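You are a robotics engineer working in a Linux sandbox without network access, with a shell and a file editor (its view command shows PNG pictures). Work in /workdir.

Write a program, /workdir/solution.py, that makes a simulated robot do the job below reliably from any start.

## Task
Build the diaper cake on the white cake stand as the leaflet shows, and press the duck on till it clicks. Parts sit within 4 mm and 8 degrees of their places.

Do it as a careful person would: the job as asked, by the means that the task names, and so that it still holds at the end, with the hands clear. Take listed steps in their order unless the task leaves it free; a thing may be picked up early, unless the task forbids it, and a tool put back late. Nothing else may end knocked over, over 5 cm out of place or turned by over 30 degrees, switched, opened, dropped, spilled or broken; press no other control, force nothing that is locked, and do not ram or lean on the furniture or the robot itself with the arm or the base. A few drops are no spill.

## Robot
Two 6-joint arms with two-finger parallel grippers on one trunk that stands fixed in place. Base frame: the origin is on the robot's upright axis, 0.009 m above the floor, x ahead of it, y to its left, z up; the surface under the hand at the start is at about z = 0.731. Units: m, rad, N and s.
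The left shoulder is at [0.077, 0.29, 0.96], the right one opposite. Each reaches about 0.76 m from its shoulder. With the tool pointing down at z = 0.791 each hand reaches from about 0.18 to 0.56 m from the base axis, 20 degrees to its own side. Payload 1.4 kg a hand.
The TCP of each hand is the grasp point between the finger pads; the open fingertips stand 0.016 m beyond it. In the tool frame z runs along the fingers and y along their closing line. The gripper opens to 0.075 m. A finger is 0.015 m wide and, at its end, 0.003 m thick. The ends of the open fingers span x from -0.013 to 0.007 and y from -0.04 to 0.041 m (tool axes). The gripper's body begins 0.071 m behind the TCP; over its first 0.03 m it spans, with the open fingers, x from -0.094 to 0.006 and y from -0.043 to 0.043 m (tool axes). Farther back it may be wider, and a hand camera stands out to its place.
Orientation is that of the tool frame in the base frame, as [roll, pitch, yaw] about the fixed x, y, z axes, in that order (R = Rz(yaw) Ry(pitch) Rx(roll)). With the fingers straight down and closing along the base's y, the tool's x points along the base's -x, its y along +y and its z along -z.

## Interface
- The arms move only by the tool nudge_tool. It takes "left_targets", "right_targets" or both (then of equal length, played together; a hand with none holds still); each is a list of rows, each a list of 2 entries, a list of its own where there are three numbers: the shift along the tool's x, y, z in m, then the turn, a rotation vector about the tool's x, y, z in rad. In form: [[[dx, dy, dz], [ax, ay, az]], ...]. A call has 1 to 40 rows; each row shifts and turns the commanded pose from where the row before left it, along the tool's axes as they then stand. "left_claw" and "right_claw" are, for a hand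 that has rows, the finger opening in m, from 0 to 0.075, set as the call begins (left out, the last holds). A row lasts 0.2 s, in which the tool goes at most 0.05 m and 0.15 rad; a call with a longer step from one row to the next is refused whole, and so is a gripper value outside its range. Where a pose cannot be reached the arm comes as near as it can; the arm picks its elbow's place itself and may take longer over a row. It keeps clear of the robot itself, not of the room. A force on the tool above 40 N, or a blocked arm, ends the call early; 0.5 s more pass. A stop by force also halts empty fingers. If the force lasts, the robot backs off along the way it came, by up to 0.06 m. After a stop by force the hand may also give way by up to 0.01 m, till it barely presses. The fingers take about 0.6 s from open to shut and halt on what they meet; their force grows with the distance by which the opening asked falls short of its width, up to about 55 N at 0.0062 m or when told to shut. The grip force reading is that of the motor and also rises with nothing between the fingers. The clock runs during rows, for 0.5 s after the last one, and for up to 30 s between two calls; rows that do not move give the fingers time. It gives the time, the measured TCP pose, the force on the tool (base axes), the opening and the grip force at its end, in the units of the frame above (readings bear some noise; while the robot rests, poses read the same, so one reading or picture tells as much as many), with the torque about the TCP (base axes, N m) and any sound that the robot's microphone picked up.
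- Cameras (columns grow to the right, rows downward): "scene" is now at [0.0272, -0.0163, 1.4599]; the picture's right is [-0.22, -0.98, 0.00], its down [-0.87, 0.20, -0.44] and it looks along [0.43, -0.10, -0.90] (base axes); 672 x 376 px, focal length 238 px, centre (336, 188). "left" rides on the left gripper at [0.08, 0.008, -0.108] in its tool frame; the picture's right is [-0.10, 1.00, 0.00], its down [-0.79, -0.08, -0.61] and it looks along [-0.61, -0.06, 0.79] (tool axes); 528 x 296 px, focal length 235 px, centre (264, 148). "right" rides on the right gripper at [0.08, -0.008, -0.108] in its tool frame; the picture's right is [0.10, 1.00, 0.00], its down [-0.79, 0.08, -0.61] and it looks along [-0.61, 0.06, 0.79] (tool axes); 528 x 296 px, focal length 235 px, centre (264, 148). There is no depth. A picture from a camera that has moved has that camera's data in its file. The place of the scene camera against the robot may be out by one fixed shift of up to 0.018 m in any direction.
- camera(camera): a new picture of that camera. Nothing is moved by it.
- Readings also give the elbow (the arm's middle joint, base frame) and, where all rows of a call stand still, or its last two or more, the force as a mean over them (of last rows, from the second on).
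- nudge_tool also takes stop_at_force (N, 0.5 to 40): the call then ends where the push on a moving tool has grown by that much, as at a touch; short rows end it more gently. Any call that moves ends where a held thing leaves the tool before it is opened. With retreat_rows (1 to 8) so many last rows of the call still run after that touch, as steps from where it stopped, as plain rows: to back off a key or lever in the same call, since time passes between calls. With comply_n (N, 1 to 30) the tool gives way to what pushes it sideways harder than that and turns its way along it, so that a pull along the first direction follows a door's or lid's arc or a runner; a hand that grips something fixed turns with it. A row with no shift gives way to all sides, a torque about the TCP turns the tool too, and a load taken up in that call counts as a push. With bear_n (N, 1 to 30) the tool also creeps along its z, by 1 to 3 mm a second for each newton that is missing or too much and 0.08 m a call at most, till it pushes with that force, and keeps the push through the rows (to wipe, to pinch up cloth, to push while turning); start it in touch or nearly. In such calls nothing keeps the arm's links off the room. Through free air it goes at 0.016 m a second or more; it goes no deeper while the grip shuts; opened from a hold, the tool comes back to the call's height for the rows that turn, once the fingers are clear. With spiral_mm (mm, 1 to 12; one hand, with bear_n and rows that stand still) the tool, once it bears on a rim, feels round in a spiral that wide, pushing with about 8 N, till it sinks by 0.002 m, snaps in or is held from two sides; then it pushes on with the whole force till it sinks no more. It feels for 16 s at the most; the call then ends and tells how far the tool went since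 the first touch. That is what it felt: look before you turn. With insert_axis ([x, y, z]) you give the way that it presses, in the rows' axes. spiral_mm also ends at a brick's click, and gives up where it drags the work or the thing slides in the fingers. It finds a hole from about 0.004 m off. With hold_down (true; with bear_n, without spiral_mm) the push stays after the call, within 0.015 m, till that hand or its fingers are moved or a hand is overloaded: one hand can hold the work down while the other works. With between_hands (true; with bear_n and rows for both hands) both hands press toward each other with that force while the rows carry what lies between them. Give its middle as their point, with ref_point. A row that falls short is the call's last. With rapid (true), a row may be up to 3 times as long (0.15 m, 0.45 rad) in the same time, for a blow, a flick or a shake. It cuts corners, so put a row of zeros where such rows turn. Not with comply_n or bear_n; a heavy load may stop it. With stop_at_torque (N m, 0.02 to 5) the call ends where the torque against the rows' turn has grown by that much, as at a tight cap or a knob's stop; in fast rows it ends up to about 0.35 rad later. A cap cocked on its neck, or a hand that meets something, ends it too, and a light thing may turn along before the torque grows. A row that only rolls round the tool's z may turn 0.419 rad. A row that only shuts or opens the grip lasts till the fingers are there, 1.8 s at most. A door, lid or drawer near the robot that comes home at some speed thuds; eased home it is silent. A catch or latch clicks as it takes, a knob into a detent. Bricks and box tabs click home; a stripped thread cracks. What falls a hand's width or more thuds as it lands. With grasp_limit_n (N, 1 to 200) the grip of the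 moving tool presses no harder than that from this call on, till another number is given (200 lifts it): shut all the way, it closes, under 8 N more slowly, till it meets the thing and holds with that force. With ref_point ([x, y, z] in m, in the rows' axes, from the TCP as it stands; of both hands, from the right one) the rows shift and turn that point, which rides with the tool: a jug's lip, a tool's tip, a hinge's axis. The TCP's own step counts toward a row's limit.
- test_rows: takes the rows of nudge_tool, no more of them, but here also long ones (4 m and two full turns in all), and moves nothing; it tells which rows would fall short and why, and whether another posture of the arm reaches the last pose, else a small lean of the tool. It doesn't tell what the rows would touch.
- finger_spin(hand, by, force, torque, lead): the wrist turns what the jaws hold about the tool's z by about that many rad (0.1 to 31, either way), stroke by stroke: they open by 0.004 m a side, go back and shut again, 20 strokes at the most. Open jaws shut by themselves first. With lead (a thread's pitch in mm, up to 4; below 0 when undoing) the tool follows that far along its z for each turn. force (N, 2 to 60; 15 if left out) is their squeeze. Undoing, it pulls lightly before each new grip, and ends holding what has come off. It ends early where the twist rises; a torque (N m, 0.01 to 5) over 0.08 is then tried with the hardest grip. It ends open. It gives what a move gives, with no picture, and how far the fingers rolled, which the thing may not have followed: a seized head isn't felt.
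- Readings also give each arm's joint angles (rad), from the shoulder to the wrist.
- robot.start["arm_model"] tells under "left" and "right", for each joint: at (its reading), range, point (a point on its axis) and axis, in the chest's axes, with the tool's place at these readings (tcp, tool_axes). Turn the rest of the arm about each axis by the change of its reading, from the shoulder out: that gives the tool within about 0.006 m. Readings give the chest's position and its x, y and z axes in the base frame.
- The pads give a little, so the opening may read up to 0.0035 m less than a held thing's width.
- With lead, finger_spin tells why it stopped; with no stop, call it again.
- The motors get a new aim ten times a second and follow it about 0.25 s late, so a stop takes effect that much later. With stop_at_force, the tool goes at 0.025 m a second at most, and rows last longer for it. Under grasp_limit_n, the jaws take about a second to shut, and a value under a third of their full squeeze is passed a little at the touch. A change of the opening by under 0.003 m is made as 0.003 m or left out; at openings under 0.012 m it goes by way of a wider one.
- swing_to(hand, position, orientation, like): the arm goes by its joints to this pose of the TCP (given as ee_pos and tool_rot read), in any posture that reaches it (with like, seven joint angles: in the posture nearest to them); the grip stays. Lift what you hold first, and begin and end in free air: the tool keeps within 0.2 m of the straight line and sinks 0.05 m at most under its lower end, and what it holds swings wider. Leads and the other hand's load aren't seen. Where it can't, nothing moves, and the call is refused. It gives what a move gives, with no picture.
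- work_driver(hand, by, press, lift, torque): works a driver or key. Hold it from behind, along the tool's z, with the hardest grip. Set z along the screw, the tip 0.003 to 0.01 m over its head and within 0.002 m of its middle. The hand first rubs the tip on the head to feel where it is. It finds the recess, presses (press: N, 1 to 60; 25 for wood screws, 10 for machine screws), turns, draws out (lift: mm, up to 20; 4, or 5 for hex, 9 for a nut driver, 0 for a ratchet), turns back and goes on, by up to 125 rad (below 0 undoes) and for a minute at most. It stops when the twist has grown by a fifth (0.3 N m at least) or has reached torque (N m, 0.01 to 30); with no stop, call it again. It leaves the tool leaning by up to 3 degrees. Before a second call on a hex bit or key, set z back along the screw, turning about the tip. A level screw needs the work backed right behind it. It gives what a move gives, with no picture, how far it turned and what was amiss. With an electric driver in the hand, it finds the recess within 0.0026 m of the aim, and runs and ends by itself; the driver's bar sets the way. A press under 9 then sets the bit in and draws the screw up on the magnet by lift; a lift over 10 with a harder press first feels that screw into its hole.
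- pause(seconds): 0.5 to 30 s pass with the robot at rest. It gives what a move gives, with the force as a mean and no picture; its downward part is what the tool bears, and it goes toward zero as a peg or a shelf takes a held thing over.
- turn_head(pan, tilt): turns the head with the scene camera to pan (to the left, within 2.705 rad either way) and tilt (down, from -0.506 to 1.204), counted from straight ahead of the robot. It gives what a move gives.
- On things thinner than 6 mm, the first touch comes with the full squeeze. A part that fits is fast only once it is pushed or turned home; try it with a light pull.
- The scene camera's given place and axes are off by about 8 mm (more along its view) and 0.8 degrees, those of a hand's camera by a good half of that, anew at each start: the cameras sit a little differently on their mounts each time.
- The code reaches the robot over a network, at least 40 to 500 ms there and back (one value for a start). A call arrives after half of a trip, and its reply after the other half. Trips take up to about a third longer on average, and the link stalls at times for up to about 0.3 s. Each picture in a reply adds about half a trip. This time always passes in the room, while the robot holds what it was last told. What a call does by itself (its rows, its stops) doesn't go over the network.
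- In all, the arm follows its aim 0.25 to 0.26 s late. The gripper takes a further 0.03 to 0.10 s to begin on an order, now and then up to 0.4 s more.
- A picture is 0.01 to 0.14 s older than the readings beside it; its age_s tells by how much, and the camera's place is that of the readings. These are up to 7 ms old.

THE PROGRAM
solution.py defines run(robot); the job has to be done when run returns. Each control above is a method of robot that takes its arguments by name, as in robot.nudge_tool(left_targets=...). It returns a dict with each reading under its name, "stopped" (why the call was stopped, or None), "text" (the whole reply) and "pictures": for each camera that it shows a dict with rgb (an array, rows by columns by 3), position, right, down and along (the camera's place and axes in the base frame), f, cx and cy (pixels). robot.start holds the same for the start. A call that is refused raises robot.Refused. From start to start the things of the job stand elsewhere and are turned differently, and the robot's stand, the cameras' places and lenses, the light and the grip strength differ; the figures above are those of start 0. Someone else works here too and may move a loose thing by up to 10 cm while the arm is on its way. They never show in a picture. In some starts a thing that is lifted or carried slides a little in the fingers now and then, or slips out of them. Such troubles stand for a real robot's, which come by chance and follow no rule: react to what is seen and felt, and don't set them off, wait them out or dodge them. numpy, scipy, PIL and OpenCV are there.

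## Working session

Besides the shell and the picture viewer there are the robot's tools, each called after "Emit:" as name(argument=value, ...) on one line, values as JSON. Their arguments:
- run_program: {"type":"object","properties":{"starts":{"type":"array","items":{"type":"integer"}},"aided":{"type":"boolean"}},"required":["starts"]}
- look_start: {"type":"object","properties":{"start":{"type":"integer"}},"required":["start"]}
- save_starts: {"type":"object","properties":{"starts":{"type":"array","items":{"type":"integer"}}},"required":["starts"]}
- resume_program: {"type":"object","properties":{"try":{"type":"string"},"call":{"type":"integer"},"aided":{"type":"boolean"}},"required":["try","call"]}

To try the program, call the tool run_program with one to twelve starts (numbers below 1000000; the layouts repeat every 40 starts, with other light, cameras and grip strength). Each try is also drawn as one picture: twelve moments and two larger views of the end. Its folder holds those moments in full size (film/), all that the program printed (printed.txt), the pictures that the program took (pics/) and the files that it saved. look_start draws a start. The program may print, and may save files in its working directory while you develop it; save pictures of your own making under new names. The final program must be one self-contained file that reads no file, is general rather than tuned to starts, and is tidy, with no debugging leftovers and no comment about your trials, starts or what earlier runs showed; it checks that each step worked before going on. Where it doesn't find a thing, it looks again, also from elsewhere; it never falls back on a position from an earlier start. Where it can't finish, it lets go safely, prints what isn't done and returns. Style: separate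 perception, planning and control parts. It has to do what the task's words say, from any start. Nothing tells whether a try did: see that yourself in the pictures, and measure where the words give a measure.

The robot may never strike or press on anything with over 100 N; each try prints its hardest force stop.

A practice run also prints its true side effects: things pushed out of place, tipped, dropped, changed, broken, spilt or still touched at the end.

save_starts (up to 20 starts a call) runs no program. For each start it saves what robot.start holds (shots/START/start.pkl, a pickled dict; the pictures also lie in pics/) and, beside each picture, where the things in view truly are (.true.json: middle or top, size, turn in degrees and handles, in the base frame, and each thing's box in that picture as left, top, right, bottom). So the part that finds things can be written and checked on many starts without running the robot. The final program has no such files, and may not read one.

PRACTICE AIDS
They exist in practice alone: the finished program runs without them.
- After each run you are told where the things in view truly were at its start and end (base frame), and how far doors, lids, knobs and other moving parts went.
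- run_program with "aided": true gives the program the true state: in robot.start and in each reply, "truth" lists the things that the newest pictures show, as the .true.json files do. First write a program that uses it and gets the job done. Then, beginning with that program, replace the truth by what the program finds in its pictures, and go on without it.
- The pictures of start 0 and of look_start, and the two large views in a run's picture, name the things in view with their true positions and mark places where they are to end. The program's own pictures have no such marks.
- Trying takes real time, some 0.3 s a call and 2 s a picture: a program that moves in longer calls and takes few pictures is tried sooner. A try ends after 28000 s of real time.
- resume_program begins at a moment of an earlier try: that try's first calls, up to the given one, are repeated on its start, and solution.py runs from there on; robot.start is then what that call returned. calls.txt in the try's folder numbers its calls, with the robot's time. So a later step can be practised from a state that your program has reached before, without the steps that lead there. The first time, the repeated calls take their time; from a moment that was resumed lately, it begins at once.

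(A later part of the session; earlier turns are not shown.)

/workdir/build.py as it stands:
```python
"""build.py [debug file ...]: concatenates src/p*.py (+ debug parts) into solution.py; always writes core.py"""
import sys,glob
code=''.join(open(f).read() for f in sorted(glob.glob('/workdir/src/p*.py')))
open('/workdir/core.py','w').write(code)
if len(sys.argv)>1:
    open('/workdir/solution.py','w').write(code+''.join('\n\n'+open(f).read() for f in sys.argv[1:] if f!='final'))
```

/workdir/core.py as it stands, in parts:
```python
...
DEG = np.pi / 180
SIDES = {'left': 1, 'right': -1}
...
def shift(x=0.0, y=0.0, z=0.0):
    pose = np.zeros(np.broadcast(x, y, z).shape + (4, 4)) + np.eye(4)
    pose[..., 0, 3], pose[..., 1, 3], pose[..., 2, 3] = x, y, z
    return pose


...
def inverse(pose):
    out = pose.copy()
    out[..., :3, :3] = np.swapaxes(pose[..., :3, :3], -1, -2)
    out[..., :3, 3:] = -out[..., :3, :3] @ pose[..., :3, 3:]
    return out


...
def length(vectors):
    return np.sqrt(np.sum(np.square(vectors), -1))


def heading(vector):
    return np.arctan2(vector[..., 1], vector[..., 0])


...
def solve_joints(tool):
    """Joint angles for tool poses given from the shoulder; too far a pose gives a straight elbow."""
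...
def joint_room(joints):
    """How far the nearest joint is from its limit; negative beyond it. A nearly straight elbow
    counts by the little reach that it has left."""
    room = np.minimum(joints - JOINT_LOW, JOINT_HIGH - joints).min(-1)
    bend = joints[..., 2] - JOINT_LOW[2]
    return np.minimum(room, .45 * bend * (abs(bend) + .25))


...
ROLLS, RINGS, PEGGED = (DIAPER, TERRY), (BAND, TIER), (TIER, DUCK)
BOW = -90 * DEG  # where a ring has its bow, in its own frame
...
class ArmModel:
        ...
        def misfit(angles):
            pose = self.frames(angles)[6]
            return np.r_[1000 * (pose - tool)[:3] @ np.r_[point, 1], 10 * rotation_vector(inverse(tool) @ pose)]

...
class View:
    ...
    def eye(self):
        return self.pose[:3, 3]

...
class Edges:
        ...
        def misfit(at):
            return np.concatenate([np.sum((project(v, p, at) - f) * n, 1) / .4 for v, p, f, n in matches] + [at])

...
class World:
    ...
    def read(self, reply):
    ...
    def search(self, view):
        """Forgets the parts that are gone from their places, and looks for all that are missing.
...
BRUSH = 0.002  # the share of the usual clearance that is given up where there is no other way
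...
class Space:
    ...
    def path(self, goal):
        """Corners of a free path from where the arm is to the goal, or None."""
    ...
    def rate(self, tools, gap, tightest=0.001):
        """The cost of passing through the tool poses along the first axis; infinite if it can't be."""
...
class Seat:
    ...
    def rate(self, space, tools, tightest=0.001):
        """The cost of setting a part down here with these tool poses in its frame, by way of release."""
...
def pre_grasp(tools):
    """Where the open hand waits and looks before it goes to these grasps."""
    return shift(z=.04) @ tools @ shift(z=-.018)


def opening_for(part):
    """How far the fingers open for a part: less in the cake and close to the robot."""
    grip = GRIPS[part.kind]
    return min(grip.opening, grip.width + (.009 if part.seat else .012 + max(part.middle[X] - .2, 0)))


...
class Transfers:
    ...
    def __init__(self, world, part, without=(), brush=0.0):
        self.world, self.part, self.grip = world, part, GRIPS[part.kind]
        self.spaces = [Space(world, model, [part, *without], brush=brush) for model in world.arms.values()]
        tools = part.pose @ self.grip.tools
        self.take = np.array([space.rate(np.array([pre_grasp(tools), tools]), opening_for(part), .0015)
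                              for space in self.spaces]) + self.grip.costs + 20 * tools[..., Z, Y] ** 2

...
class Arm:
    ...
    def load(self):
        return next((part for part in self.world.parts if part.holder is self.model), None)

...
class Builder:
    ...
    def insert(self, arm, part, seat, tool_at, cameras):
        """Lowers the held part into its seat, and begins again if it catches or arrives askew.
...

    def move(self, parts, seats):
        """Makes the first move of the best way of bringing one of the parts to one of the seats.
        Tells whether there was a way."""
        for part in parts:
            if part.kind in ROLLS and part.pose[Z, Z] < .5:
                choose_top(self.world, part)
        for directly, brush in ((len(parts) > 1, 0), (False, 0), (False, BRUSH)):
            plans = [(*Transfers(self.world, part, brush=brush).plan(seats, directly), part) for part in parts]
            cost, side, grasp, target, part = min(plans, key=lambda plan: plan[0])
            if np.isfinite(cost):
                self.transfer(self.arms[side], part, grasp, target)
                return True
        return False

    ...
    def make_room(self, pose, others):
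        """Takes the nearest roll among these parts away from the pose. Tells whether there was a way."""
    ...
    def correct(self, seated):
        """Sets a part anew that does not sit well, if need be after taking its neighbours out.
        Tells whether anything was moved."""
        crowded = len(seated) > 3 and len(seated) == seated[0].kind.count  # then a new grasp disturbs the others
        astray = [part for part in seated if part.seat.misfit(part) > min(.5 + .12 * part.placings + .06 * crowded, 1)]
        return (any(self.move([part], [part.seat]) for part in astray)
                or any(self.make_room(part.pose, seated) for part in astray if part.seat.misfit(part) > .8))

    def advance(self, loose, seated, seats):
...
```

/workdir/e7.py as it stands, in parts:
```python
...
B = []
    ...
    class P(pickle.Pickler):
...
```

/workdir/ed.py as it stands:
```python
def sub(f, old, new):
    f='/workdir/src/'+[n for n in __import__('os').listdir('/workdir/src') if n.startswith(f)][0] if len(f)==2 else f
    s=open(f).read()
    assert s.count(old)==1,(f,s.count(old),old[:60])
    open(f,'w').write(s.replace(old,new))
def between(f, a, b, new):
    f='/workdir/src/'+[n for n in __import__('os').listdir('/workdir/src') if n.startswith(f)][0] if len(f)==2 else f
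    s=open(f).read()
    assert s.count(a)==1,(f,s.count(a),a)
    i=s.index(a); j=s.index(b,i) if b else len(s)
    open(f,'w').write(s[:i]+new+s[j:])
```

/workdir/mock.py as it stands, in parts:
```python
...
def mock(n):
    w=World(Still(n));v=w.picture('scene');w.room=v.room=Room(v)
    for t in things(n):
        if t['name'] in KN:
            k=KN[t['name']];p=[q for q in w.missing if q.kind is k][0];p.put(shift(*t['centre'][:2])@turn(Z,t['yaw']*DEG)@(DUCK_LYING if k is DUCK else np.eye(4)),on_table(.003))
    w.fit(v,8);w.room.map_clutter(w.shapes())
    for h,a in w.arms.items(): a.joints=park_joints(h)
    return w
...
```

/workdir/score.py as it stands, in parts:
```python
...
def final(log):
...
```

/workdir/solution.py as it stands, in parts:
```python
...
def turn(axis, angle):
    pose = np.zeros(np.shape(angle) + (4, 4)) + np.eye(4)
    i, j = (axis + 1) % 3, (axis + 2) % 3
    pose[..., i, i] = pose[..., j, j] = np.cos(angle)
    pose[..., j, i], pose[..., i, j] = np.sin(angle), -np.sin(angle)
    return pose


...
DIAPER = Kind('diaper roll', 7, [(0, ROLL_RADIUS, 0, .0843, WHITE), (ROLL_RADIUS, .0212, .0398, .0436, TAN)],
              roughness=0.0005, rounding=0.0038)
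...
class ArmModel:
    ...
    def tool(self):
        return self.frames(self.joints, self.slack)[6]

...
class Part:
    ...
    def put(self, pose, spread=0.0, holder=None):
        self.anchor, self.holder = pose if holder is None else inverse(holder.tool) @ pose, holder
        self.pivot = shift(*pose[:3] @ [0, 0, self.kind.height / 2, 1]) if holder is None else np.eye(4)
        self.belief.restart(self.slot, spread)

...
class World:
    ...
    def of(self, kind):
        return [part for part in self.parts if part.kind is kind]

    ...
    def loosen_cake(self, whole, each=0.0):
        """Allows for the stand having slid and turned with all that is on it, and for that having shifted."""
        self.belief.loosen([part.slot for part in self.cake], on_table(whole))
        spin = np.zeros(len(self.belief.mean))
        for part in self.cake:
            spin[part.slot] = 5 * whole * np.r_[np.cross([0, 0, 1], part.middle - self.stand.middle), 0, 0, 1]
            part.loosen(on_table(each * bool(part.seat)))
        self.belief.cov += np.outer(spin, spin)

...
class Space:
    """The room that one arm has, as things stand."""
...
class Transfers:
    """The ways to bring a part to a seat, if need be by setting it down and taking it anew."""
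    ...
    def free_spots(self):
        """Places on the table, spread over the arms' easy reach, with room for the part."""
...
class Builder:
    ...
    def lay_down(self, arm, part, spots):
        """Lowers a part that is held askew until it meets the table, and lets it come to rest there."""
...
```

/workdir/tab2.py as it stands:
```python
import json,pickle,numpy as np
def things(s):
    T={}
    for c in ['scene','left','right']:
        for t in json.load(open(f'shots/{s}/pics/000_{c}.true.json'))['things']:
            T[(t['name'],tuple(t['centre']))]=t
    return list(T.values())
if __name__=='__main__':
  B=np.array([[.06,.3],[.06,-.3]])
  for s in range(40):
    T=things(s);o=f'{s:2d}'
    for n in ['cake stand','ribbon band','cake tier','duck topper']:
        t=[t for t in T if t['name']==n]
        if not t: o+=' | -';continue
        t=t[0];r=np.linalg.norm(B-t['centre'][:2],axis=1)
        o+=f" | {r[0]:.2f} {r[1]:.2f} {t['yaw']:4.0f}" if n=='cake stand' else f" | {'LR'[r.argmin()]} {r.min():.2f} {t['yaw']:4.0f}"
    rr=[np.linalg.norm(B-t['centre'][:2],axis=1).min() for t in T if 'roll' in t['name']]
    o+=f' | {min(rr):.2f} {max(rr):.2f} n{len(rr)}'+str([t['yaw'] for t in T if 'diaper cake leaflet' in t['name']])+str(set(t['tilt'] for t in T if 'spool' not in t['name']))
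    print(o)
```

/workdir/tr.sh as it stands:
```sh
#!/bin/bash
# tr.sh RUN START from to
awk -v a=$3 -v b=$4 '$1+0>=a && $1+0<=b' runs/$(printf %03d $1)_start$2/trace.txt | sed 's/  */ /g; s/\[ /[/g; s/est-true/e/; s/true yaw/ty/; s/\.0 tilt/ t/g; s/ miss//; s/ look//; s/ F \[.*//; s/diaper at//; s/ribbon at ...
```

```bash
cd /workdir && cat t_hist.py; python t_hist.py 56 3010 | cut -c1-200 | head -60
```

```text
import pickle,sys,numpy as np
from score import *
np.set_printoptions(precision=1,suppress=True,linewidth=200)
run=int(sys.argv[1])
for s in sys.argv[2:]:
    d=f'runs/{run:03d}_start{s}';log,looks=pickle.load(open(d+'/log.pkl','rb'));print('==',s)
    ev=[l.split() for l in open(d+'/trace.txt') if ' PICK ' in l]+[[len(log),'END','','']]
    b=final(log)[1]['ribbon band'][2]
    for e in ev:
        i=int(e[0]);rolls,one=final(log[:i+4]);row=[]
        for k,r,a,n in (('diaper roll',49.7,90,7),('terry roll',31,45,4)):
            seats=np.exp(1j*(b+a+np.arange(n)*360/n)*D);o=['    .    ']*n
            for c,_ in rolls[k]:
                j=abs(c-r*seats).argmin();x=c/seats[j]-r;o[j]=f'{x.real:4.1f}/{x.imag:4.1f}'
            row+=o+['|']
        if rolls['diaper roll']: print(f'{i:4d}',*row,e[3][:5], 'seated' if len(e)>8 and ('63.]' in e or '152.]' in e) else '')
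== 3010
 131     .         .     -1.6/-0.5     .         .         .         .     |     .         .         .         .     | diape 
 170     .     -1.3/-0.3 -1.6/-0.5     .         .         .         .     |     .         .         .         .     | diape 
 206 -0.1/-1.2 -1.3/-0.3 -1.6/-0.5     .         .         .         .     |     .         .         .         .     | diape 
 245 -0.1/-1.2 -1.3/-0.3 -1.3/-1.4 -1.3/-1.3     .         .         .     |     .         .         .         .     | diape 
 281 -0.1/-1.2 -1.3/-0.3 -1.3/-1.4 -1.3/-1.3 -1.3/ 0.1     .         .     |     .         .         .         .     | diape 
 317 -0.1/-1.2 -1.3/-0.3 -1.3/-1.4 -1.3/-1.3 -1.3/ 0.1 -0.9/ 0.0     .     |     .         .         .         .     | diape 
 374 -0.1/-1.2 -1.3/-0.3 -1.3/-1.4 -1.3/-1.3 -0.2/-0.7 -0.2/-2.1  1.3/-3.0 |     .         .         .         .     | diape seated
 397  2.1/-4.5 -2.3/ 0.0 -0.3/-1.1 -1.3/-1.3 -0.2/-0.7 -0.2/-2.1  1.3/-3.0 |     .         .         .         .     | diape 
 435  2.1/-4.5 -1.6/-1.3 -0.3/-1.1 -1.3/-1.3 -0.2/-0.7 -0.2/-2.1  1.3/-3.0 |     .         .         .         .     | diape seated
 488  1.0/-2.8 -0.4/-0.6 -0.3/-1.1 -1.3/-1.3 -0.2/-0.7  0.6/-2.8  2.9/-7.1 |     .         .         .         .     | diape seated
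 533  0.5/-2.0 -0.4/-0.6 -0.3/-1.1 -1.3/-1.3 -0.2/-0.7  0.6/-2.8 -0.5/-0.8 |     .         .         .         .     | cake 
 559  0.5/-2.0 -0.4/-0.6 -0.3/-1.1 -1.3/-1.3 -0.2/-0.7  0.6/-2.8 -0.5/-0.8 |     .         .         .         .     | cake 
 610  0.5/-2.0 -0.4/-0.6 -0.3/-1.1 -1.3/-1.3 -0.2/-0.7  0.6/-2.8 -0.5/-0.8 |     .         .         .         .     | terry 
 650  0.5/-2.0 -0.4/-0.6 -0.3/-1.1 -1.3/-1.3 -0.2/-0.7  0.6/-2.8 -0.5/-0.8 |     .         .      0.0/ 1.6     .     | terry 
 689  0.5/-2.0 -0.4/-0.6 -0.3/-1.1 -1.3/-1.3 -0.2/-0.7  0.6/-2.8 -0.5/-0.8 |     .     -1.6/-1.1  0.0/ 1.6     .     | terry 
 726  0.5/-2.0 -0.4/-0.6 -0.3/-1.1 -1.3/-1.3 -0.2/-0.7  0.6/-2.8 -0.5/-0.8 |     .     -1.6/-1.1  0.0/ 1.6  1.5/-0.8 | terry 
 764  0.5/-2.0 -0.4/-0.6 -0.3/-1.1 -1.3/-1.3 -0.2/-0.7  0.6/-2.8 -0.5/-0.8 |  0.6/-0.6 -1.4/-0.2  0.0/ 1.6  1.5/-0.8 | duck 
 787  0.5/-2.0 -0.4/-0.6 -0.3/-1.1 -1.3/-1.3 -0.2/-0.7  0.6/-2.8 -0.5/-0.8 |  0.6/-0.6 -1.4/-0.2  0.0/ 1.6  1.5/-0.8 | duck 
 860  0.5/-2.0 -0.4/-0.6 -0.3/-1.1 -1.3/-1.3 -0.2/-0.7  0.6/-2.8 -0.5/-0.8 |  0.6/-0.6 -1.4/-0.2  0.0/ 1.6  1.5/-0.8 |  
```

```bash
cd /workdir && ./tr.sh 56 3010 371 390 | cut -c1-140; cat > t_cor.py <<'E'
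import pickle,glob,re,numpy as np
from score import *
np.set_printoptions(precision=1,suppress=True,linewidth=200)
for d in sorted(glob.glob('runs/053*')+glob.glob('runs/056*')+glob.glob('runs/049*')):
    log,looks=pickle.load(open(d+'/log.pkl','rb'))
    L=open(d+'/trace.txt').read().split('\n')
    for n,l in enumerate(L):
        if ' PICK ' in l and re.search(r' (63|152)\.\]',l):
            blk=[]
            for m in L[n+1:]:
                if 'PLACE' in m or 'FAILED' in m: break
                blk.append(m)
            g=[i for i,m in enumerate(blk) if 'grip (0' in m]
            if not g: print(d[5:],l[:50],'nogrip');continue
            v=lambda m: np.array(re.search(r'\[(.*?)\]',m).group(1).split(),float)
            down=max(np.hypot(*v(m)[:2]) for m in blk[4:g[0]] if 'glide' in m)
            up=[m for m in blk[g[0]:] if 'glide' in m]
            print(d[5:],l.split()[0],l.split()[3],re.search(r'pitch \d+',l).group(),'down %.1f'%down,'last',v(blk[g[0]-1]),'up',v(up[0]) if up else '')
E
python t_cor.py
```

```text
371 right all 258 0.98 part 14 1.00  [-50.7 -1.5 63.1] yaw -46 tilt 0.0 e [0.3 0.5 -0.9] ty 125 t 0
371 RELEASED misfit 0.50  [-50.7 -1.5 63.1] yaw -46 tilt 0.0 e [0.3 0.5 -0.9] ty 125 t 0
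374 right all 400 0.99 part 7 1.00  [-50.4 -1.7 63.1] yaw -46 tilt 0.0 e [0.6 0.3 -0.9] ty 125 t 0
374 PICK right diaper roll [594. -190. 63.] pitch 67 q [0.2 0.6 2.1 -0.8 -0.1 -0. ] t=558 cpu=85
376 scene all 369 0.97 part 0 0.00  [13.8 -47.4 63.1] yaw 47 tilt 0.0 e [-1.2 -1.4 -0.9] ty 0 t 0
377 right all 80 0.93 part 0 0.00  [13.8 -47.4 63.1] yaw 47 tilt 0.0 e [-1.2 -1.4 -0.9] ty 0 t 0
378 glide [-0.7 0.7 -0.4] z 132
380 settle [0.7 -0. -0.5]
381 glide [0. -0.5 -0.9] z 122
382 glide [-0.7 0.4 0.8] z 112
383 glide [-0.1 1.2 0.1] z 107
384 glide [-0.2 1.3 0.6] z 104
385 grip (0, 15) 0.0381 13.0
386 glide [-2.1 0.3 -8.3] z 166
387 right all 187 0.91 part 105 0.89  [10.5 -46. 115.4] yaw 47 tilt 1.7 e [-1.5 0. -0.6] ty 1 t 3
387 PLACE table [490. 120. 0.] yaw 0
389 right all 124 0.86 part 124 0.86  [-87.7 259.9 84.6] yaw 70 tilt 0.9 e [0.3 0.9 -0.4] ty 24 t 1
390 glide [-0.4 -4.1 -3.2] z 97
049_start1021 342 diaper pitch 45 down 2.4 last [-0.2 -2.4  0.1] up [-1.6 -0.5 -2.8]
053_start2001 379 diaper pitch 74 down 2.0 last [0.4 0.2 1.6] up [ 0.4  0.4 -0.1]
053_start2007 357 PICK left diaper roll [477.  98.  63.] pitch 7 nogrip
053_start2007 370 diaper pitch 67 down 2.8 last [-0.2 -2.4  1.3] up [-2.4 -0.1 -6.3]
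053_start2007 393 diaper pitch 45 down 3.0 last [-0.8 -2.9  1.4] up [-0.2 -0.3 -5. ]
053_start2007 443 diaper pitch 74 down 2.6 last [ 0.7 -0.1  2.1] up [-1.2 -2.2 -8.4]
053_start2007 483 diaper pitch 45 down 6.3 last [-1.1  0.2 -0.2] up [-0.7  0.  -5. ]
053_start2013 197 diaper pitch 57 down 1.6 last [-0.7  0.5 -1.6] up [-0.   0.  -0.2]
053_start2016 228 diaper pitch 57 down 2.1 last [-0.3  0.6 -1.7] up [-1.3  1.  -1.2]
053_start2016 267 diaper pitch 45 down 1.9 last [ 1.  -1.3  0.4] up [ 1.1 -0.5  1.9]
053_start2022 437 diaper pitch 74 down 2.9 last [-0.9 -1.1 -1.8] up [-0.2 -0.5 -1.7]
053_start2022 478 diaper pitch 67 down 2.9 last [2.9 0.4 1.3] up [  0.   -1.5 -11.3]
053_start2025 157 diaper pitch 57 down 0.8 last [ 0.  -0.4 -1.8] up [ 0.2 -1.3 -1.5]
053_start2025 382 diaper pitch 67 down 2.1 last [-0.9 -1.  -3. ] up [-0.7 -0.9 -6.2]
053_start2025 422 diaper pitch 74 down 1.6 last [-0.4 -1.6  0.4] up [-0.3  0.2 -2.3]
053_start2028 377 diaper pitch 67 down 2.2 last [ 0.3 -0.3  1.2] up [-1.3  1.9 -8.2]
053_start2031 276 diaper pitch 45 down 2.3 last [1.8 0.6 2.3] up [-1.9  0.7 -4. ]
053_start2031 355 diaper pitch 45 down 2.0 last [0.1 1.3 0.7] up [-2.3  1.  -3.7]
053_start2031 549 terry pitch 57 down 1.3 last [ 0.6 -0.   0.6] up [-0.8 -0.8 -2.5]
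053_start2034 191 diaper pitch 67 down 0.8 last [-0.2 -0.7  1.3] up [ -1.6   1.5 -12.2]
053_start2034 337 diaper pitch 0 down 1.0 last [1.  0.  1.2] up [-0.2  0.1 -3. ]
056_start3010 374 diaper pitch 67 down 1.3 last [-0.2  1.3  0.6] up [-2.1  0.3 -8.3]
056_start3010 435 diaper pitch 67 down 2.6 last [-0.5  0.6 -1.9] up [ -0.9   0.2 -11.8]
056_start3010 488 diaper pitch 57 down 1.6 last [-0.  -0.3 -1.7] up [-0.8 -1.  -4. ]
056_start3011 353 diaper pitch 57 down 2.2 last [-0.4  0.5 -0.1] up [-2.6 -1.1 -8.5]
056_start3011 434 diaper pitch 67 down 0.6 last [0.5 0.2 1.7] up [-1.1 -0.1 -9.3]
056_start3050 226 diaper pitch 45 down 1.4 last [-0.6 -1.1 -1.4] up [-0.7  0.6  0.2]
```

```bash
cd /workdir && cat runs/055_start3010/pics/301_right.json | head -c 600; echo; grep -n "def solve_joints" -A28 src/p0*.py; grep -n "JOINT_LOW =\|JOINT_HIGH =\|JOINT_LOW," src/p0*.py; grep -n "def joint_room" -A5 src/p0*.py; grep -n "nominal_shoulder =" src/*.py
```

```text
{"position": [0.6154, -0.2896, 0.8887], "right": [-0.9842, 0.1333, -0.1168], "down": [-0.1318, -0.1102, 0.9851], "along": [0.1184, 0.9849, 0.126], "f": 234.6, "cx": 264.0, "cy": 148.0, "age_s": 0.026}
134:def solve_joints(tool):
135-    """Joint angles for tool poses given from the shoulder; too far a pose gives a straight elbow."""
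136-    wrist = (tool @ inverse(LINKS[5]))[..., :3, 3]
137-    swing = heading(wrist)
138-    local = turn(Z, -swing) @ tool
139-    slope = np.arctan2(local[..., 0, 2], local[..., 2, 2]) % (2 * np.pi)
140-    out = length(wrist[..., :2]) - LINKS[0, X, 3] - LINKS[3, Z, 3] * np.sin(slope)
141-    up = wrist[..., 2] - LINKS[3, Z, 3] * np.cos(slope)
142-    upper, fore = length(LINKS[1:3, :3, 3])
143-    bend = np.arccos(np.clip((out ** 2 + up ** 2 - upper ** 2 - fore ** 2) / (2 * upper * fore), -1, 1))
144-    shoulder = np.arctan2(out, up) - np.arctan2(fore * np.sin(bend), upper + fore * np.cos(bend))
145-    elbow = bend - np.arctan2(LINKS[2, X, 3], LINKS[2, Z, 3])
146-    return np.stack([swing, shoulder, elbow, slope - shoulder - elbow,
147-                     np.arcsin(np.clip(-local[..., 1, 2], -1, 1)),
148-                     np.arctan2(local[..., 1, 0], local[..., 1, 1])], -1)
149-
150-
151-def joint_room(joints):
152-    """How far the nearest joint is from its limit; negative beyond it. A nearly straight elbow
153-    counts by the little reach that it has left."""
154-    room = np.minimum(joints - JOINT_LOW, JOINT_HIGH - joints).min(-1)
155-    bend = joints[..., 2] - JOINT_LOW[2]
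156-    return np.minimum(room, .45 * bend * (abs(bend) + .25))
157-
158-
159-def ball_row(start, end, radius, count):
160-    return np.c_[np.linspace(start, end, count), np.full(count, radius)]
161-
162-
120:JOINT_LOW = np.array([-2.0, -1.5, 0.34, -1.53, -1.5, -2.05])
121:JOINT_HIGH = np.array([2.0, 2.05, 3.0, 1.53, 1.5, 2.05])
154:    room = np.minimum(joints - JOINT_LOW, JOINT_HIGH - joints).min(-1)
151:def joint_room(joints):
152-    """How far the nearest joint is from its limit; negative beyond it. A nearly straight elbow
153-    counts by the little reach that it has left."""
154-    room = np.minimum(joints - JOINT_LOW, JOINT_HIGH - joints).min(-1)
155-    bend = joints[..., 2] - JOINT_LOW[2]
156-    return np.minimum(room, .45 * bend * (abs(bend) + .25))
src/p1_see.py:63:        self.nominal_shoulder = shift(.06, .3 * SIDES[side], .96 - TABLE_HEIGHT)
```

```bash
cd /workdir && cat > t_jj.py <<'E'
from core import *
import json,sys
np.set_printoptions(precision=3,suppress=True)
def cam(f):
    j=json.load(open(f));P=np.eye(4);P[:3,:3]=np.transpose([j['right'],j['down'],j['along']]);P[:3,3]=j['position'];return P
d=sys.argv[1]
for f in sys.argv[2:]:
    side=f.split('_')[1];s=SIDES[side]
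    M=np.eye(4);M[:3,:3]=Rotation.from_matrix(np.transpose([[-.1*s,1,0],[-.79,-.08*s,-.61],[-.61,-.06*s,.79]])).as_matrix();M[:3,3]=[.08,.008*s,-.108]
    T=cam(f'{d}/pics/{f}.json')@inverse(M);q=solve_joints(inverse(shift(.06,.3*s,.96))@T)
    print(f,T[:3,3],'pitch %.0f'%(np.arccos(-T[2,2])/DEG),'yaw %.0f'%(heading(T[:3,2])/DEG),q,joint_room(q))
E
python t_jj.py runs/055_start3010 279_right 284_right 289_right 301_right
```

```text
279_right [ 0.594 -0.187  0.843] pitch 59 yaw 47 [ 0.055  0.705  1.733 -0.176 -0.645 -0.477] 0.8552450831113184
284_right [ 0.587 -0.199  0.896] pitch 60 yaw 47 [ 0.031  0.573  1.718 -0.028 -0.658 -0.5  ] 0.8420616063652084
289_right [ 0.63  -0.171  0.906] pitch 58 yaw 77 [ 0.025  1.197  0.445  1.123 -0.973 -1.189] 0.016746285464515887
301_right [ 0.632 -0.157  0.903] pitch 60 yaw 78 [ 0.045  1.242  0.379  1.123 -0.994 -1.141] 0.005072216621899826
```

```bash
cd /workdir && python - <<'E'
import sys; sys.path.insert(0,'/workdir')
from ed import *
sub('p3','''        self.take = np.array([space.rate(np.array([pre_grasp(tools), tools]), opening_for(part), .0015)
''','''        lifted = [shift(z=part.seat.approach[Z] + .025 * (part.kind in ROLLS)) @ tools] if part.seat else []
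        self.take = np.array([space.rate(np.array(lifted + [pre_grasp(tools), tools]), opening_for(part), .0015)
''')
sub('p5','''    def move(self, parts, seats):
''','''    def move(self, parts, seats, only_if_easy=False):
''')
sub('p5','''        for directly, brush in ((len(parts) > 1, 0), (False, 0), (False, BRUSH)):
''','''        for directly, brush in [(True, 0)] if only_if_easy else [(len(parts) > 1, 0), (False, 0), (False, BRUSH)]:
''')
sub('p5','''        return (any(self.move([part], [part.seat]) for part in astray)
                or any(self.make_room(part.pose, seated) for part in astray if part.seat.misfit(part) > .8))
''','''        urgent = [part for part in astray if part.seat.misfit(part) > .8]
        return (any(self.move([part], [part.seat], only_if_easy=part not in urgent) for part in astray)
                or any(self.make_room(part.pose, seated) for part in urgent))
''')
E
python build.py; cat mock.py | head -30; cat > t_cor2.py <<'E'
import pickle,glob,re,numpy as np
from score import *
np.set_printoptions(precision=1,suppress=True,linewidth=200)
# estimated vs true errors of seated rolls when the tier / duck is picked
E=[]
for d in sorted(glob.glob('runs/053*')+glob.glob('runs/056*')):
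    log,looks=pickle.load(open(d+'/log.pkl','rb'))
    L=open(d+'/trace.txt').read().split('\n')
    for key,name,z in (('cake tier','diaper roll',.021),('duck','terry roll',.11)):
        c=[int(l.split()[0]) for l in L if ' PICK ' in l and key in l]
        if not c: continue
        l=[l for l in looks if l[0]<=c[0]][-1]
        S=[p for n,p in l[4] if n=='cake stand'][0];B=[p for n,p in l[4] if n=='ribbon band'][0]
        by=np.arctan2(B[1,0],B[0,0])
        est=np.array([complex(*(p-S)[:2,3])*1e3*np.exp(-1j*by) for n,p in l[4] if n==name])
        rolls,one=final(log[:c[0]+40]);tr=np.array([c for c,_ in rolls[name]])*np.exp(-1j*one['ribbon band'][2]*D)
        dd=np.array([(e-tr[abs(tr-e).argmin()])/(e/abs(e)) for e in est])
        print(d[5:],name[:5],'rad',dd.real,'tan',dd.imag);E+=[(name[0]=='d',x.real,x.imag) for x in dd]
E=np.array(E)
for k in (1,0): print(E[E[:,0]==k,1:].mean(0),E[E[:,0]==k,1:].std(0))
E
python t_cor2.py
```

```text
from tools import *
from tab2 import things
class Still:
    Refused=KeyError
    def __init__(s,n): s.start=pickle.load(open(f'shots/{n}/start.pkl','rb'))
    def camera(s,camera): return s.start
def mock(n):
    w=World(Still(n));v=w.picture('scene');w.room=v.room=Room(v)
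    for t in things(n):
        if t['name'] in KN:
            k=KN[t['name']];p=[q for q in w.missing if q.kind is k][0];p.put(shift(*t['centre'][:2])@turn(Z,t['yaw']*DEG)@(DUCK_LYING if k is DUCK else np.eye(4)),on_table(.003))
    w.fit(v,8);w.room.map_clutter(w.shapes())
    for h,a in w.arms.items(): a.joints=park_joints(h)
    return w
def restored(run,n,i):
    from ov import load
    get,L,log=load(run,n);v,sh,T=get(i);w=mock(n)
    for p in w.parts: p.lose()
    for k,P in sh: [q for q in w.missing if q.kind is k][0].put(P)
    if v.name=='scene': w.room=Room(v);w.room.map_clutter(w.shapes())
    return w,v
def state(run,n,i):
    class U(pickle.Unpickler):
        def persistent_load(s,k): return None if k=='robot' else KN.get(k) or globals()[k]
    return U(open(f'/workdir/runs/{run:03d}_start{n}/state{i}.pkl','rb')).load()
053_start2001 diape rad [ 0.4  1.3 -0.4  0.7 -0.   0.5  0.2] tan [-1.5 -0.4 -0.4  0.3 -1.8 -1.7 -1.6]
053_start2001 terry rad [ 0.2 -0.  -0.2  1.9] tan [ 0.9 -1.   0.5 -0.8]
053_start2004 diape rad [ 0.  -0.6 -0.   0.7 -0.4  0.4  0. ] tan [-0.5 -0.5 -0.8 -0.4  0.1  0.3 -0.1]
053_start2004 terry rad [2.4 1.1 0.8 0.9] tan [ 0.3  0.9 -0.7 -0.3]
053_start2007 diape rad [-0.2 -1.3  0.9  0.4  0.5  0.2  0.4] tan [ 0.1 -0.3 -0.2  1.  -0.3  0.1 -0. ]
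053_start2007 terry rad [ 0.7  1.7 -0.4 -0.1] tan [ 0.4 -0.6 -0.3  0.1]
053_start2010 diape rad [-1.1 -0.1  0.7  0.5 -0.6  0.8 -0.2] tan [-0.3  1.1  1.3  0.5  2.   1.1  1.5]
053_start2010 terry rad [-0.7  0.7  0.1  0.8] tan [0.5 0.5 0.1 1.7]
053_start2013 diape rad [-0.   1.2  0.  -0.2  0.4  0.9  0.4] tan [ 0.1 -0.5  0.9 -0.   0.2  0.1 -0. ]
053_start2013 terry rad [-0.5  0.3  1.   0.1] tan [ 0.8  0.  -0.7 -0.2]
053_start2016 diape rad [ 0.5  0.2  0.2  1.  -0.  -0.   0.8] tan [ 1.   0.7  0.8  0.9 -0.2  1.1  1.4]
053_start2016 terry rad [-0.3  0.9 -0.1  1.1] tan [-0.2  1.6 -0.5  0.6]
053_start2019 diape rad [-0.5  0.4  0.4 -0.5  0.   0.3 -0.2] tan [-0.6 -0.5  0.5  0.8 -0.2  0.2 -0.5]
053_start2019 terry rad [1.  1.  1.1 0.1] tan [ 0.2 -0.8 -0.7  1.3]
053_start2022 diape rad [ 0.8  0.5  0.2 -0.2 -0.9  0.1  0.6] tan [-0.9 -0.2 -0.4  0.4 -0.   1.1  0.1]
053_start2022 terry rad [1.2 1.3 0.1 1.3] tan [-0.1 -1.5 -1.1  0.8]
053_start2025 diape rad [ 1.1  0.6 -0.1 -0.1  0.4  0.2 -0.6] tan [-2.7 -3.2 -3.6 -3.3 -2.7 -3.8 -1.8]
053_start2025 terry rad [ 1.4  0.1 -1.5 -0.1] tan [-1.6 -2.7 -3.1 -1.5]
053_start2028 diape rad [-0.1  0.2  0.4 -0.6 -0.4  0.2 -0.1] tan [2.  1.5 1.  1.8 1.2 2.2 2.2]
053_start2028 terry rad [1.7 0.1 1.9 1. ] tan [0.5 1.9 1.3 0.5]
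053_start2031 diape rad [-0.6  0.5  0.2  0.1  0.6  0.4 -0.6] tan [-0.  -0.5  0.6  0.  -0.7 -0.4 -2.1]
053_start2031 terry rad [-1.5  0.3  1.2 -0.3] tan [-0.9  1.5 -0.4 -0. ]
053_start2034 diape rad [ 1.8  0.3  0.   0.3 -1.1  0.   0.9] tan [-1.6 -3.  -1.5 -2.  -1.5 -0.9 -1.7]
053_start2034 terry rad [ 1.7 -0.2  0.3 -0.1] tan [-0.7 -0.5 -1.6 -1.9]
056_start3010 diape rad [ 0.9  0.4  0.2  0.5 -0.8  0.5  0.7] tan [1.4 1.2 2.  2.2 2.3 2.4 1.2]
056_start3010 terry rad [ 0.1 -0.6  1.   1.3] tan [0.8 0.6 1.7 2. ]
056_start3011 diape rad [-0.3 -0.6 -0.2 -0.3  0.3 -0.4  0.3] tan [-1.5 -0.9 -0.9 -1.3 -0.4 -0.8 -1.5]
056_start3011 terry rad [-0.2  0.3 -0.1  1.6] tan [-0.4  0.4 -0.7 -0.9]
056_start3050 diape rad [ 0.   0.3  0.6  1.  -0.6  0.8 -0.1] tan [ 0.2  1.4  0.6  0.9  1.4  1.1 -0.2]
056_start3050 terry rad [-0.3  0.2  0.8  1.8] tan [ 0.2 -0.1  1.3  1.4]
056_start3051 diape rad [-0.8 -0.3  0.3  0.1  0.3 -0.4 -0.1] tan [ 0.9  0.4  0.2  0.  -0.4  0.5  0.2]
056_start3051 terry rad [ 0.6  1.6 -0.8  0.7] tan [-0.1  0.2  1.1  0.1]
[ 0.1 -0.1] [0.5 1.3]
[0.5 0. ] [0.8 1.1]
```

```bash
cd /workdir && sed -i "s#sorted(glob.glob('runs/053.*:#sorted(glob.glob('runs/053*')+glob.glob('runs/056*')):#" t_by.py && python t_by.py
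```

```text
053_start2001 81 gauge 0.3 est 156.1 err 1.1 [155.0, 156.0]
053_start2004 107 gauge 0.3 est 52.2 err 0.2 [52.0, 51.0]
053_start2007 68 gauge 0.1 est 143.0 err 0.0 [143.0, 142.0, 143.0, 142.0, 143.0, 142.0]
053_start2010 103 gauge 0.3 est 146.4 err -0.6 [147.0]
053_start2013 88 gauge -0.1 est 49.9 err -0.1 [50.0]
053_start2016 80 gauge -1.1 est 124.9 err -1.1 [126.0]
053_start2019 101 gauge 0.3 est 51.3 err 0.3 [51.0]
053_start2022 115 gauge -0.7 est 140.3 err 0.3 [140.0, 141.0]
053_start2025 68 gauge 0.2 est 136.2 err 1.2 [135.0, 136.0, 135.0]
053_start2028 103 gauge -0.6 est 50.4 err -1.6 [52.0]
053_start2031 71 gauge -0.8 est 140.2 err 0.2 [140.0]
053_start2034 80 gauge 0.9 est 108.1 err -0.9 [109.0, 108.0]
056_start3010 95 gauge 0.4 est 146.2 err 0.2 [146.0, 147.0, 146.0, 147.0]
056_start3011 127 gauge -0.6 est 142.4 err 0.4 [142.0]
056_start3050 101 gauge 0.5 est 146.4 err -0.6 [147.0]
056_start3051 132 gauge -0.3 est -115.3 err -0.3 [-115.0]
-0.08084229001689458 0.7362814786277625
```

```bash
cd /workdir && cat > t_by2.py <<'E'
from tools import *
import glob,os
np.set_printoptions(precision=1,suppress=True,linewidth=220)
for d in sorted(glob.glob('runs/053*202[58]')+glob.glob('runs/053*2034')+glob.glob('runs/056*')):
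    log,looks=pickle.load(open(d+'/log.pkl','rb'))
    bows=[int(l.split()[0]) for l in open(d+'/trace.txt') if ' BOW ' in l and 'ribbon' in l]
    ls=[l for l in looks if l[0]>bows[-1] and l[1]=='scene']
    def gauge(l):
        A=[];B=[]
        for n,p in l[4]:
            c=np.array([t['centre'][:2] for t in l[5] if t['name']==n]).reshape(-1,2)
            if len(c) and p[2,2]>.99 and p[2,3]<.005 and ('roll' in n or 'stand' in n) and length(c-p[:2,3]).min()<.025: A.append(p[:2,3]@[1,1j]);B.append(c[length(c-p[:2,3]).argmin()]@[1,1j])
        A,B=np.array(A),np.array(B);return np.angle(np.vdot(A-A.mean(),B-B.mean()))/DEG
    y=lambda l,k:[heading(p[:3,0])/DEG for n,p in l[4] if n==k][0]
    ls=ls[:20]
    print(d[5:]);print(' gauge',np.array([gauge(l) for l in ls]));print(' stand',np.array([y(l,'cake stand')-y(ls[0],'cake stand') for l in ls]));print(' band ',np.array([y(l,'ribbon band')-y(ls[0],'ribbon band') for l in ls]))
E
python t_by2.py; grep -n "def on_table" -A3 src/*.py; grep -n "^class Belief" -A45 src/p1*.py
```

```text
053_start2025
 gauge [0.2 0.2 0.2 0.3 0.3 0.3 0.3 0.3 0.3 0.3 0.3 0.3 0.3 0.3 0.3 0.3 0.3 0.4 0.3 0.3]
 stand [ 0.  -0.   0.   0.   0.3  0.3  0.4  0.4  0.2  0.1  0.  -0.   0.1  0.   0.1  0.   0.5  0.5  1.5  1.4]
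 band  [ 0.  -0.   0.   0.   0.3  0.3  0.4  0.4  0.2  0.1  0.  -0.   0.1  0.   0.1  0.   0.5  0.5  1.5  1.4]
053_start2028
 gauge [-0.6 -0.6 -0.6 -0.6 -0.5 -0.6 -0.6 -0.6 -0.6 -0.6 -0.5 -0.5 -0.5 -0.5 -0.5 -0.5 -0.5 -0.5 -0.5 -0.5]
 stand [ 0.  -0.   0.   0.   0.1  0.1  0.1  0.  -0.3 -0.4 -0.  -0.  -0.2 -0.2 -0.4 -0.4 -0.5 -0.5 -0.2 -0.2]
 band  [ 0.  -0.   0.   0.   0.1  0.1  0.1  0.  -0.3 -0.4 -0.  -0.  -0.2 -0.2 -0.4 -0.4 -0.5 -0.5 -0.2 -0.2]
053_start2034
 gauge [0.9 0.8 0.9 0.9 0.9 0.9 0.9 0.9 0.9 0.9 0.9 0.9 0.9 0.9 0.9 0.9 0.9 0.9 0.8 0.8]
 stand [ 0.  -0.  -0.   0.   0.2  0.2  0.8  0.9  1.1  1.2  1.   1.   1.   1.1  0.9  1.1  1.5  1.5  1.5  1.5]
 band  [ 0.  -0.  -0.   0.   0.2  0.2  0.8  0.9  1.1  1.2  1.   1.   1.   1.1  0.9  1.1  1.5  1.5  1.5  1.5]
056_start3010
 gauge [0.4 0.4 0.4 0.4 0.4 0.4 0.4 0.4 0.4 0.4 0.4 0.4 0.3 0.3 0.4 0.4 0.4 0.3 0.4 0.3]
 stand [ 0.   0.   0.   0.1  0.   0.1  0.2  0.2  0.1  0.1  0.   0.  -0.  -0.  -0.6 -0.7 -0.8 -1.  -1.  -1.7]
 band  [ 0.   0.   0.   0.1  0.   0.1  0.2  0.2  0.1  0.1  0.   0.  -0.  -0.  -0.6 -0.7 -0.8 -1.  -1.  -1.7]
056_start3011
 gauge [-0.6 -0.6 -0.5 -0.5 -0.6 -0.6 -0.5 -0.5 -0.6 -0.6 -0.5 -0.7 -0.7 -0.8 -0.6 -0.6 -0.6 -0.6 -0.6 -0.6]
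 stand [ 0.   0.  -0.  -0.   0.2  0.1  0.  -0.   0.2  0.2  0.1  0.1  0.2  0.2  0.1  0.2  0.4  0.4  0.5  0.4]
 band  [ 0.   0.  -0.  -0.   0.2  0.1  0.  -0.   0.2  0.2  0.1  0.1  0.2  0.2  0.1  0.2  0.4  0.4  0.5  0.4]
056_start3050
 gauge [0.5 0.5 0.5 0.5 0.5 0.5 0.5 0.5 0.5 0.5 0.5 0.4 0.4 0.4 0.4 0.5 0.4 0.4 0.4 0.4]
 stand [ 0.   0.   0.   0.1 -0.  -0.   0.1  0.1  0.2  0.2 -0.2 -0.2 -0.1 -0.1 -0.  -0.  -0.4 -0.4 -0.4 -0.7]
 band  [ 0.   0.   0.   0.1 -0.  -0.   0.1  0.1  0.2  0.2 -0.2 -0.2 -0.1 -0.1 -0.  -0.  -0.4 -0.4 -0.4 -0.7]
056_start3051
 gauge [-0.3 -0.3 -0.3 -0.3 -0.2 -0.3 -0.2 -0.2 -0.2 -0.2 -0.2 -0.2 -0.2 -0.3 -0.3 -0.3 -0.3 -0.3 -0.2 -0.3]
 stand [ 0.  -0.   0.  -0.   0.2  0.2  0.1  0.1  0.   0.   0.2  0.1  0.1  0.2 -0.  -0.  -0.1 -0.  -0.   0.1]
 band  [ 0.  -0.   0.  -0.   0.2  0.2  0.1  0.1  0.   0.   0.2  0.1  0.1  0.2 -0.  -0.  -0.1 -0.  -0.   0.1]
src/p1_see.py:11:def on_table(spread, yaw=0.0):
src/p1_see.py-12-    """Uncertainty of a pose that can only slide and turn on its support."""
src/p1_see.py-13-    return np.array([spread, spread, 0, 0, 0, yaw])
src/p1_see.py-14-
20:class Belief:
21-    """Mean and covariance of all small corrections, in slots of six numbers."""
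22-
23-    def __init__(self):
24-        self.mean, self.cov = np.zeros(0), np.zeros((0, 0))
25-
26-    @property
27-    def state(self):
28-        return self.mean.copy(), self.cov.copy()
29-
30-    @state.setter
31-    def state(self, state):
32-        self.mean, self.cov = state[0].copy(), state[1].copy()
33-
34-    def new_slot(self, spread):
35-        slot = len(self.mean) + np.arange(6)
36-        self.mean, self.cov = np.pad(self.mean, (0, 6)), np.pad(self.cov, (0, 6))
37-        self.loosen([slot], spread)
38-        return slot
39-
40-    def loosen(self, slots, spread):
41-        """Allows for one unknown change that all these slots share."""
42-        for a in slots:
43-            for b in slots:
44-                self.cov[a, b] += np.square(spread)
45-
46-    def restart(self, slot, spread):
47-        self.mean[slot] = self.cov[slot] = self.cov[:, slot] = 0
48-        self.loosen([slot], spread)
49-
50-    def effect(self, slot, origin, axes=np.eye(3)):
51-        """The world motion (shift at the world's origin, turn) per unit of each number."""
52-        motion = np.zeros((6, len(self.mean)))
53-        motion[:3, slot[:3]] = motion[3:, slot[3:]] = axes
54-        motion[:3, slot[3:]] = np.cross(origin, axes.T).T
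55-        return motion
56-
57-
58-class ArmModel:
59-    """Where an arm truly is, given its readings."""
60-
61-    def __init__(self, belief, side):
62-        self.belief, self.side = belief, side
63-        self.nominal_shoulder = shift(.06, .3 * SIDES[side], .96 - TABLE_HEIGHT)
64-        self.shoulder_slot = belief.new_slot([.003, .003, .003, .015, .015, 0])
65-        self.offset_slot = belief.new_slot([.012, .015, .02, .03, .03, .03])
```

```bash
cd /workdir && python - <<'E'
import sys; sys.path.insert(0,'/workdir')
from ed import *
sub('p2','''        """Allows for the stand having slid and turned with all that is on it, and for that having shifted."""
''','''        """Allows for the stand having slid with all that is on it, and for that having shifted.
        Only in a longer slide does the stand turn much."""
''')
sub('p2','''spin[part.slot] = 5 * whole * np.r_''','''spin[part.slot] = 600 * whole ** 2 * np.r_''')
E
python build.py final && awk 'length($0)>120' solution.py; python -c "import solution"; cat > t_lay.py <<'E'
from mock import *
b=Builder.__new__(Builder);b.world=w=mock(10)
part=w.of(DIAPER)[0];m=w.arms['right'];part.put(m.tool@turn(X,1.),0,m)
spots=Transfers(w,part).free_spots()
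class A:
    model=m
    def travel(s,q,**k): print('travel',q,Space(w,m,with_other_arm=True,with_load=True).path(q) is not None);return True
    def lower(s,t,d): print(t.round(3),d)
    def grip(s,*a): pass
    def glide(s,*a,**k): pass
b.lay_down(A(),part,spots)
E
python t_lay.py
```

```text
travel [-0.47  0.76  1.25  0.96  0.01  0.06] True
[[-0.85  0.5   0.15  0.46]
 [ 0.49  0.87 -0.09 -0.5 ]
 [-0.17  0.   -0.98  0.12]
 [ 0.    0.    0.    1.  ]] 0.095
```

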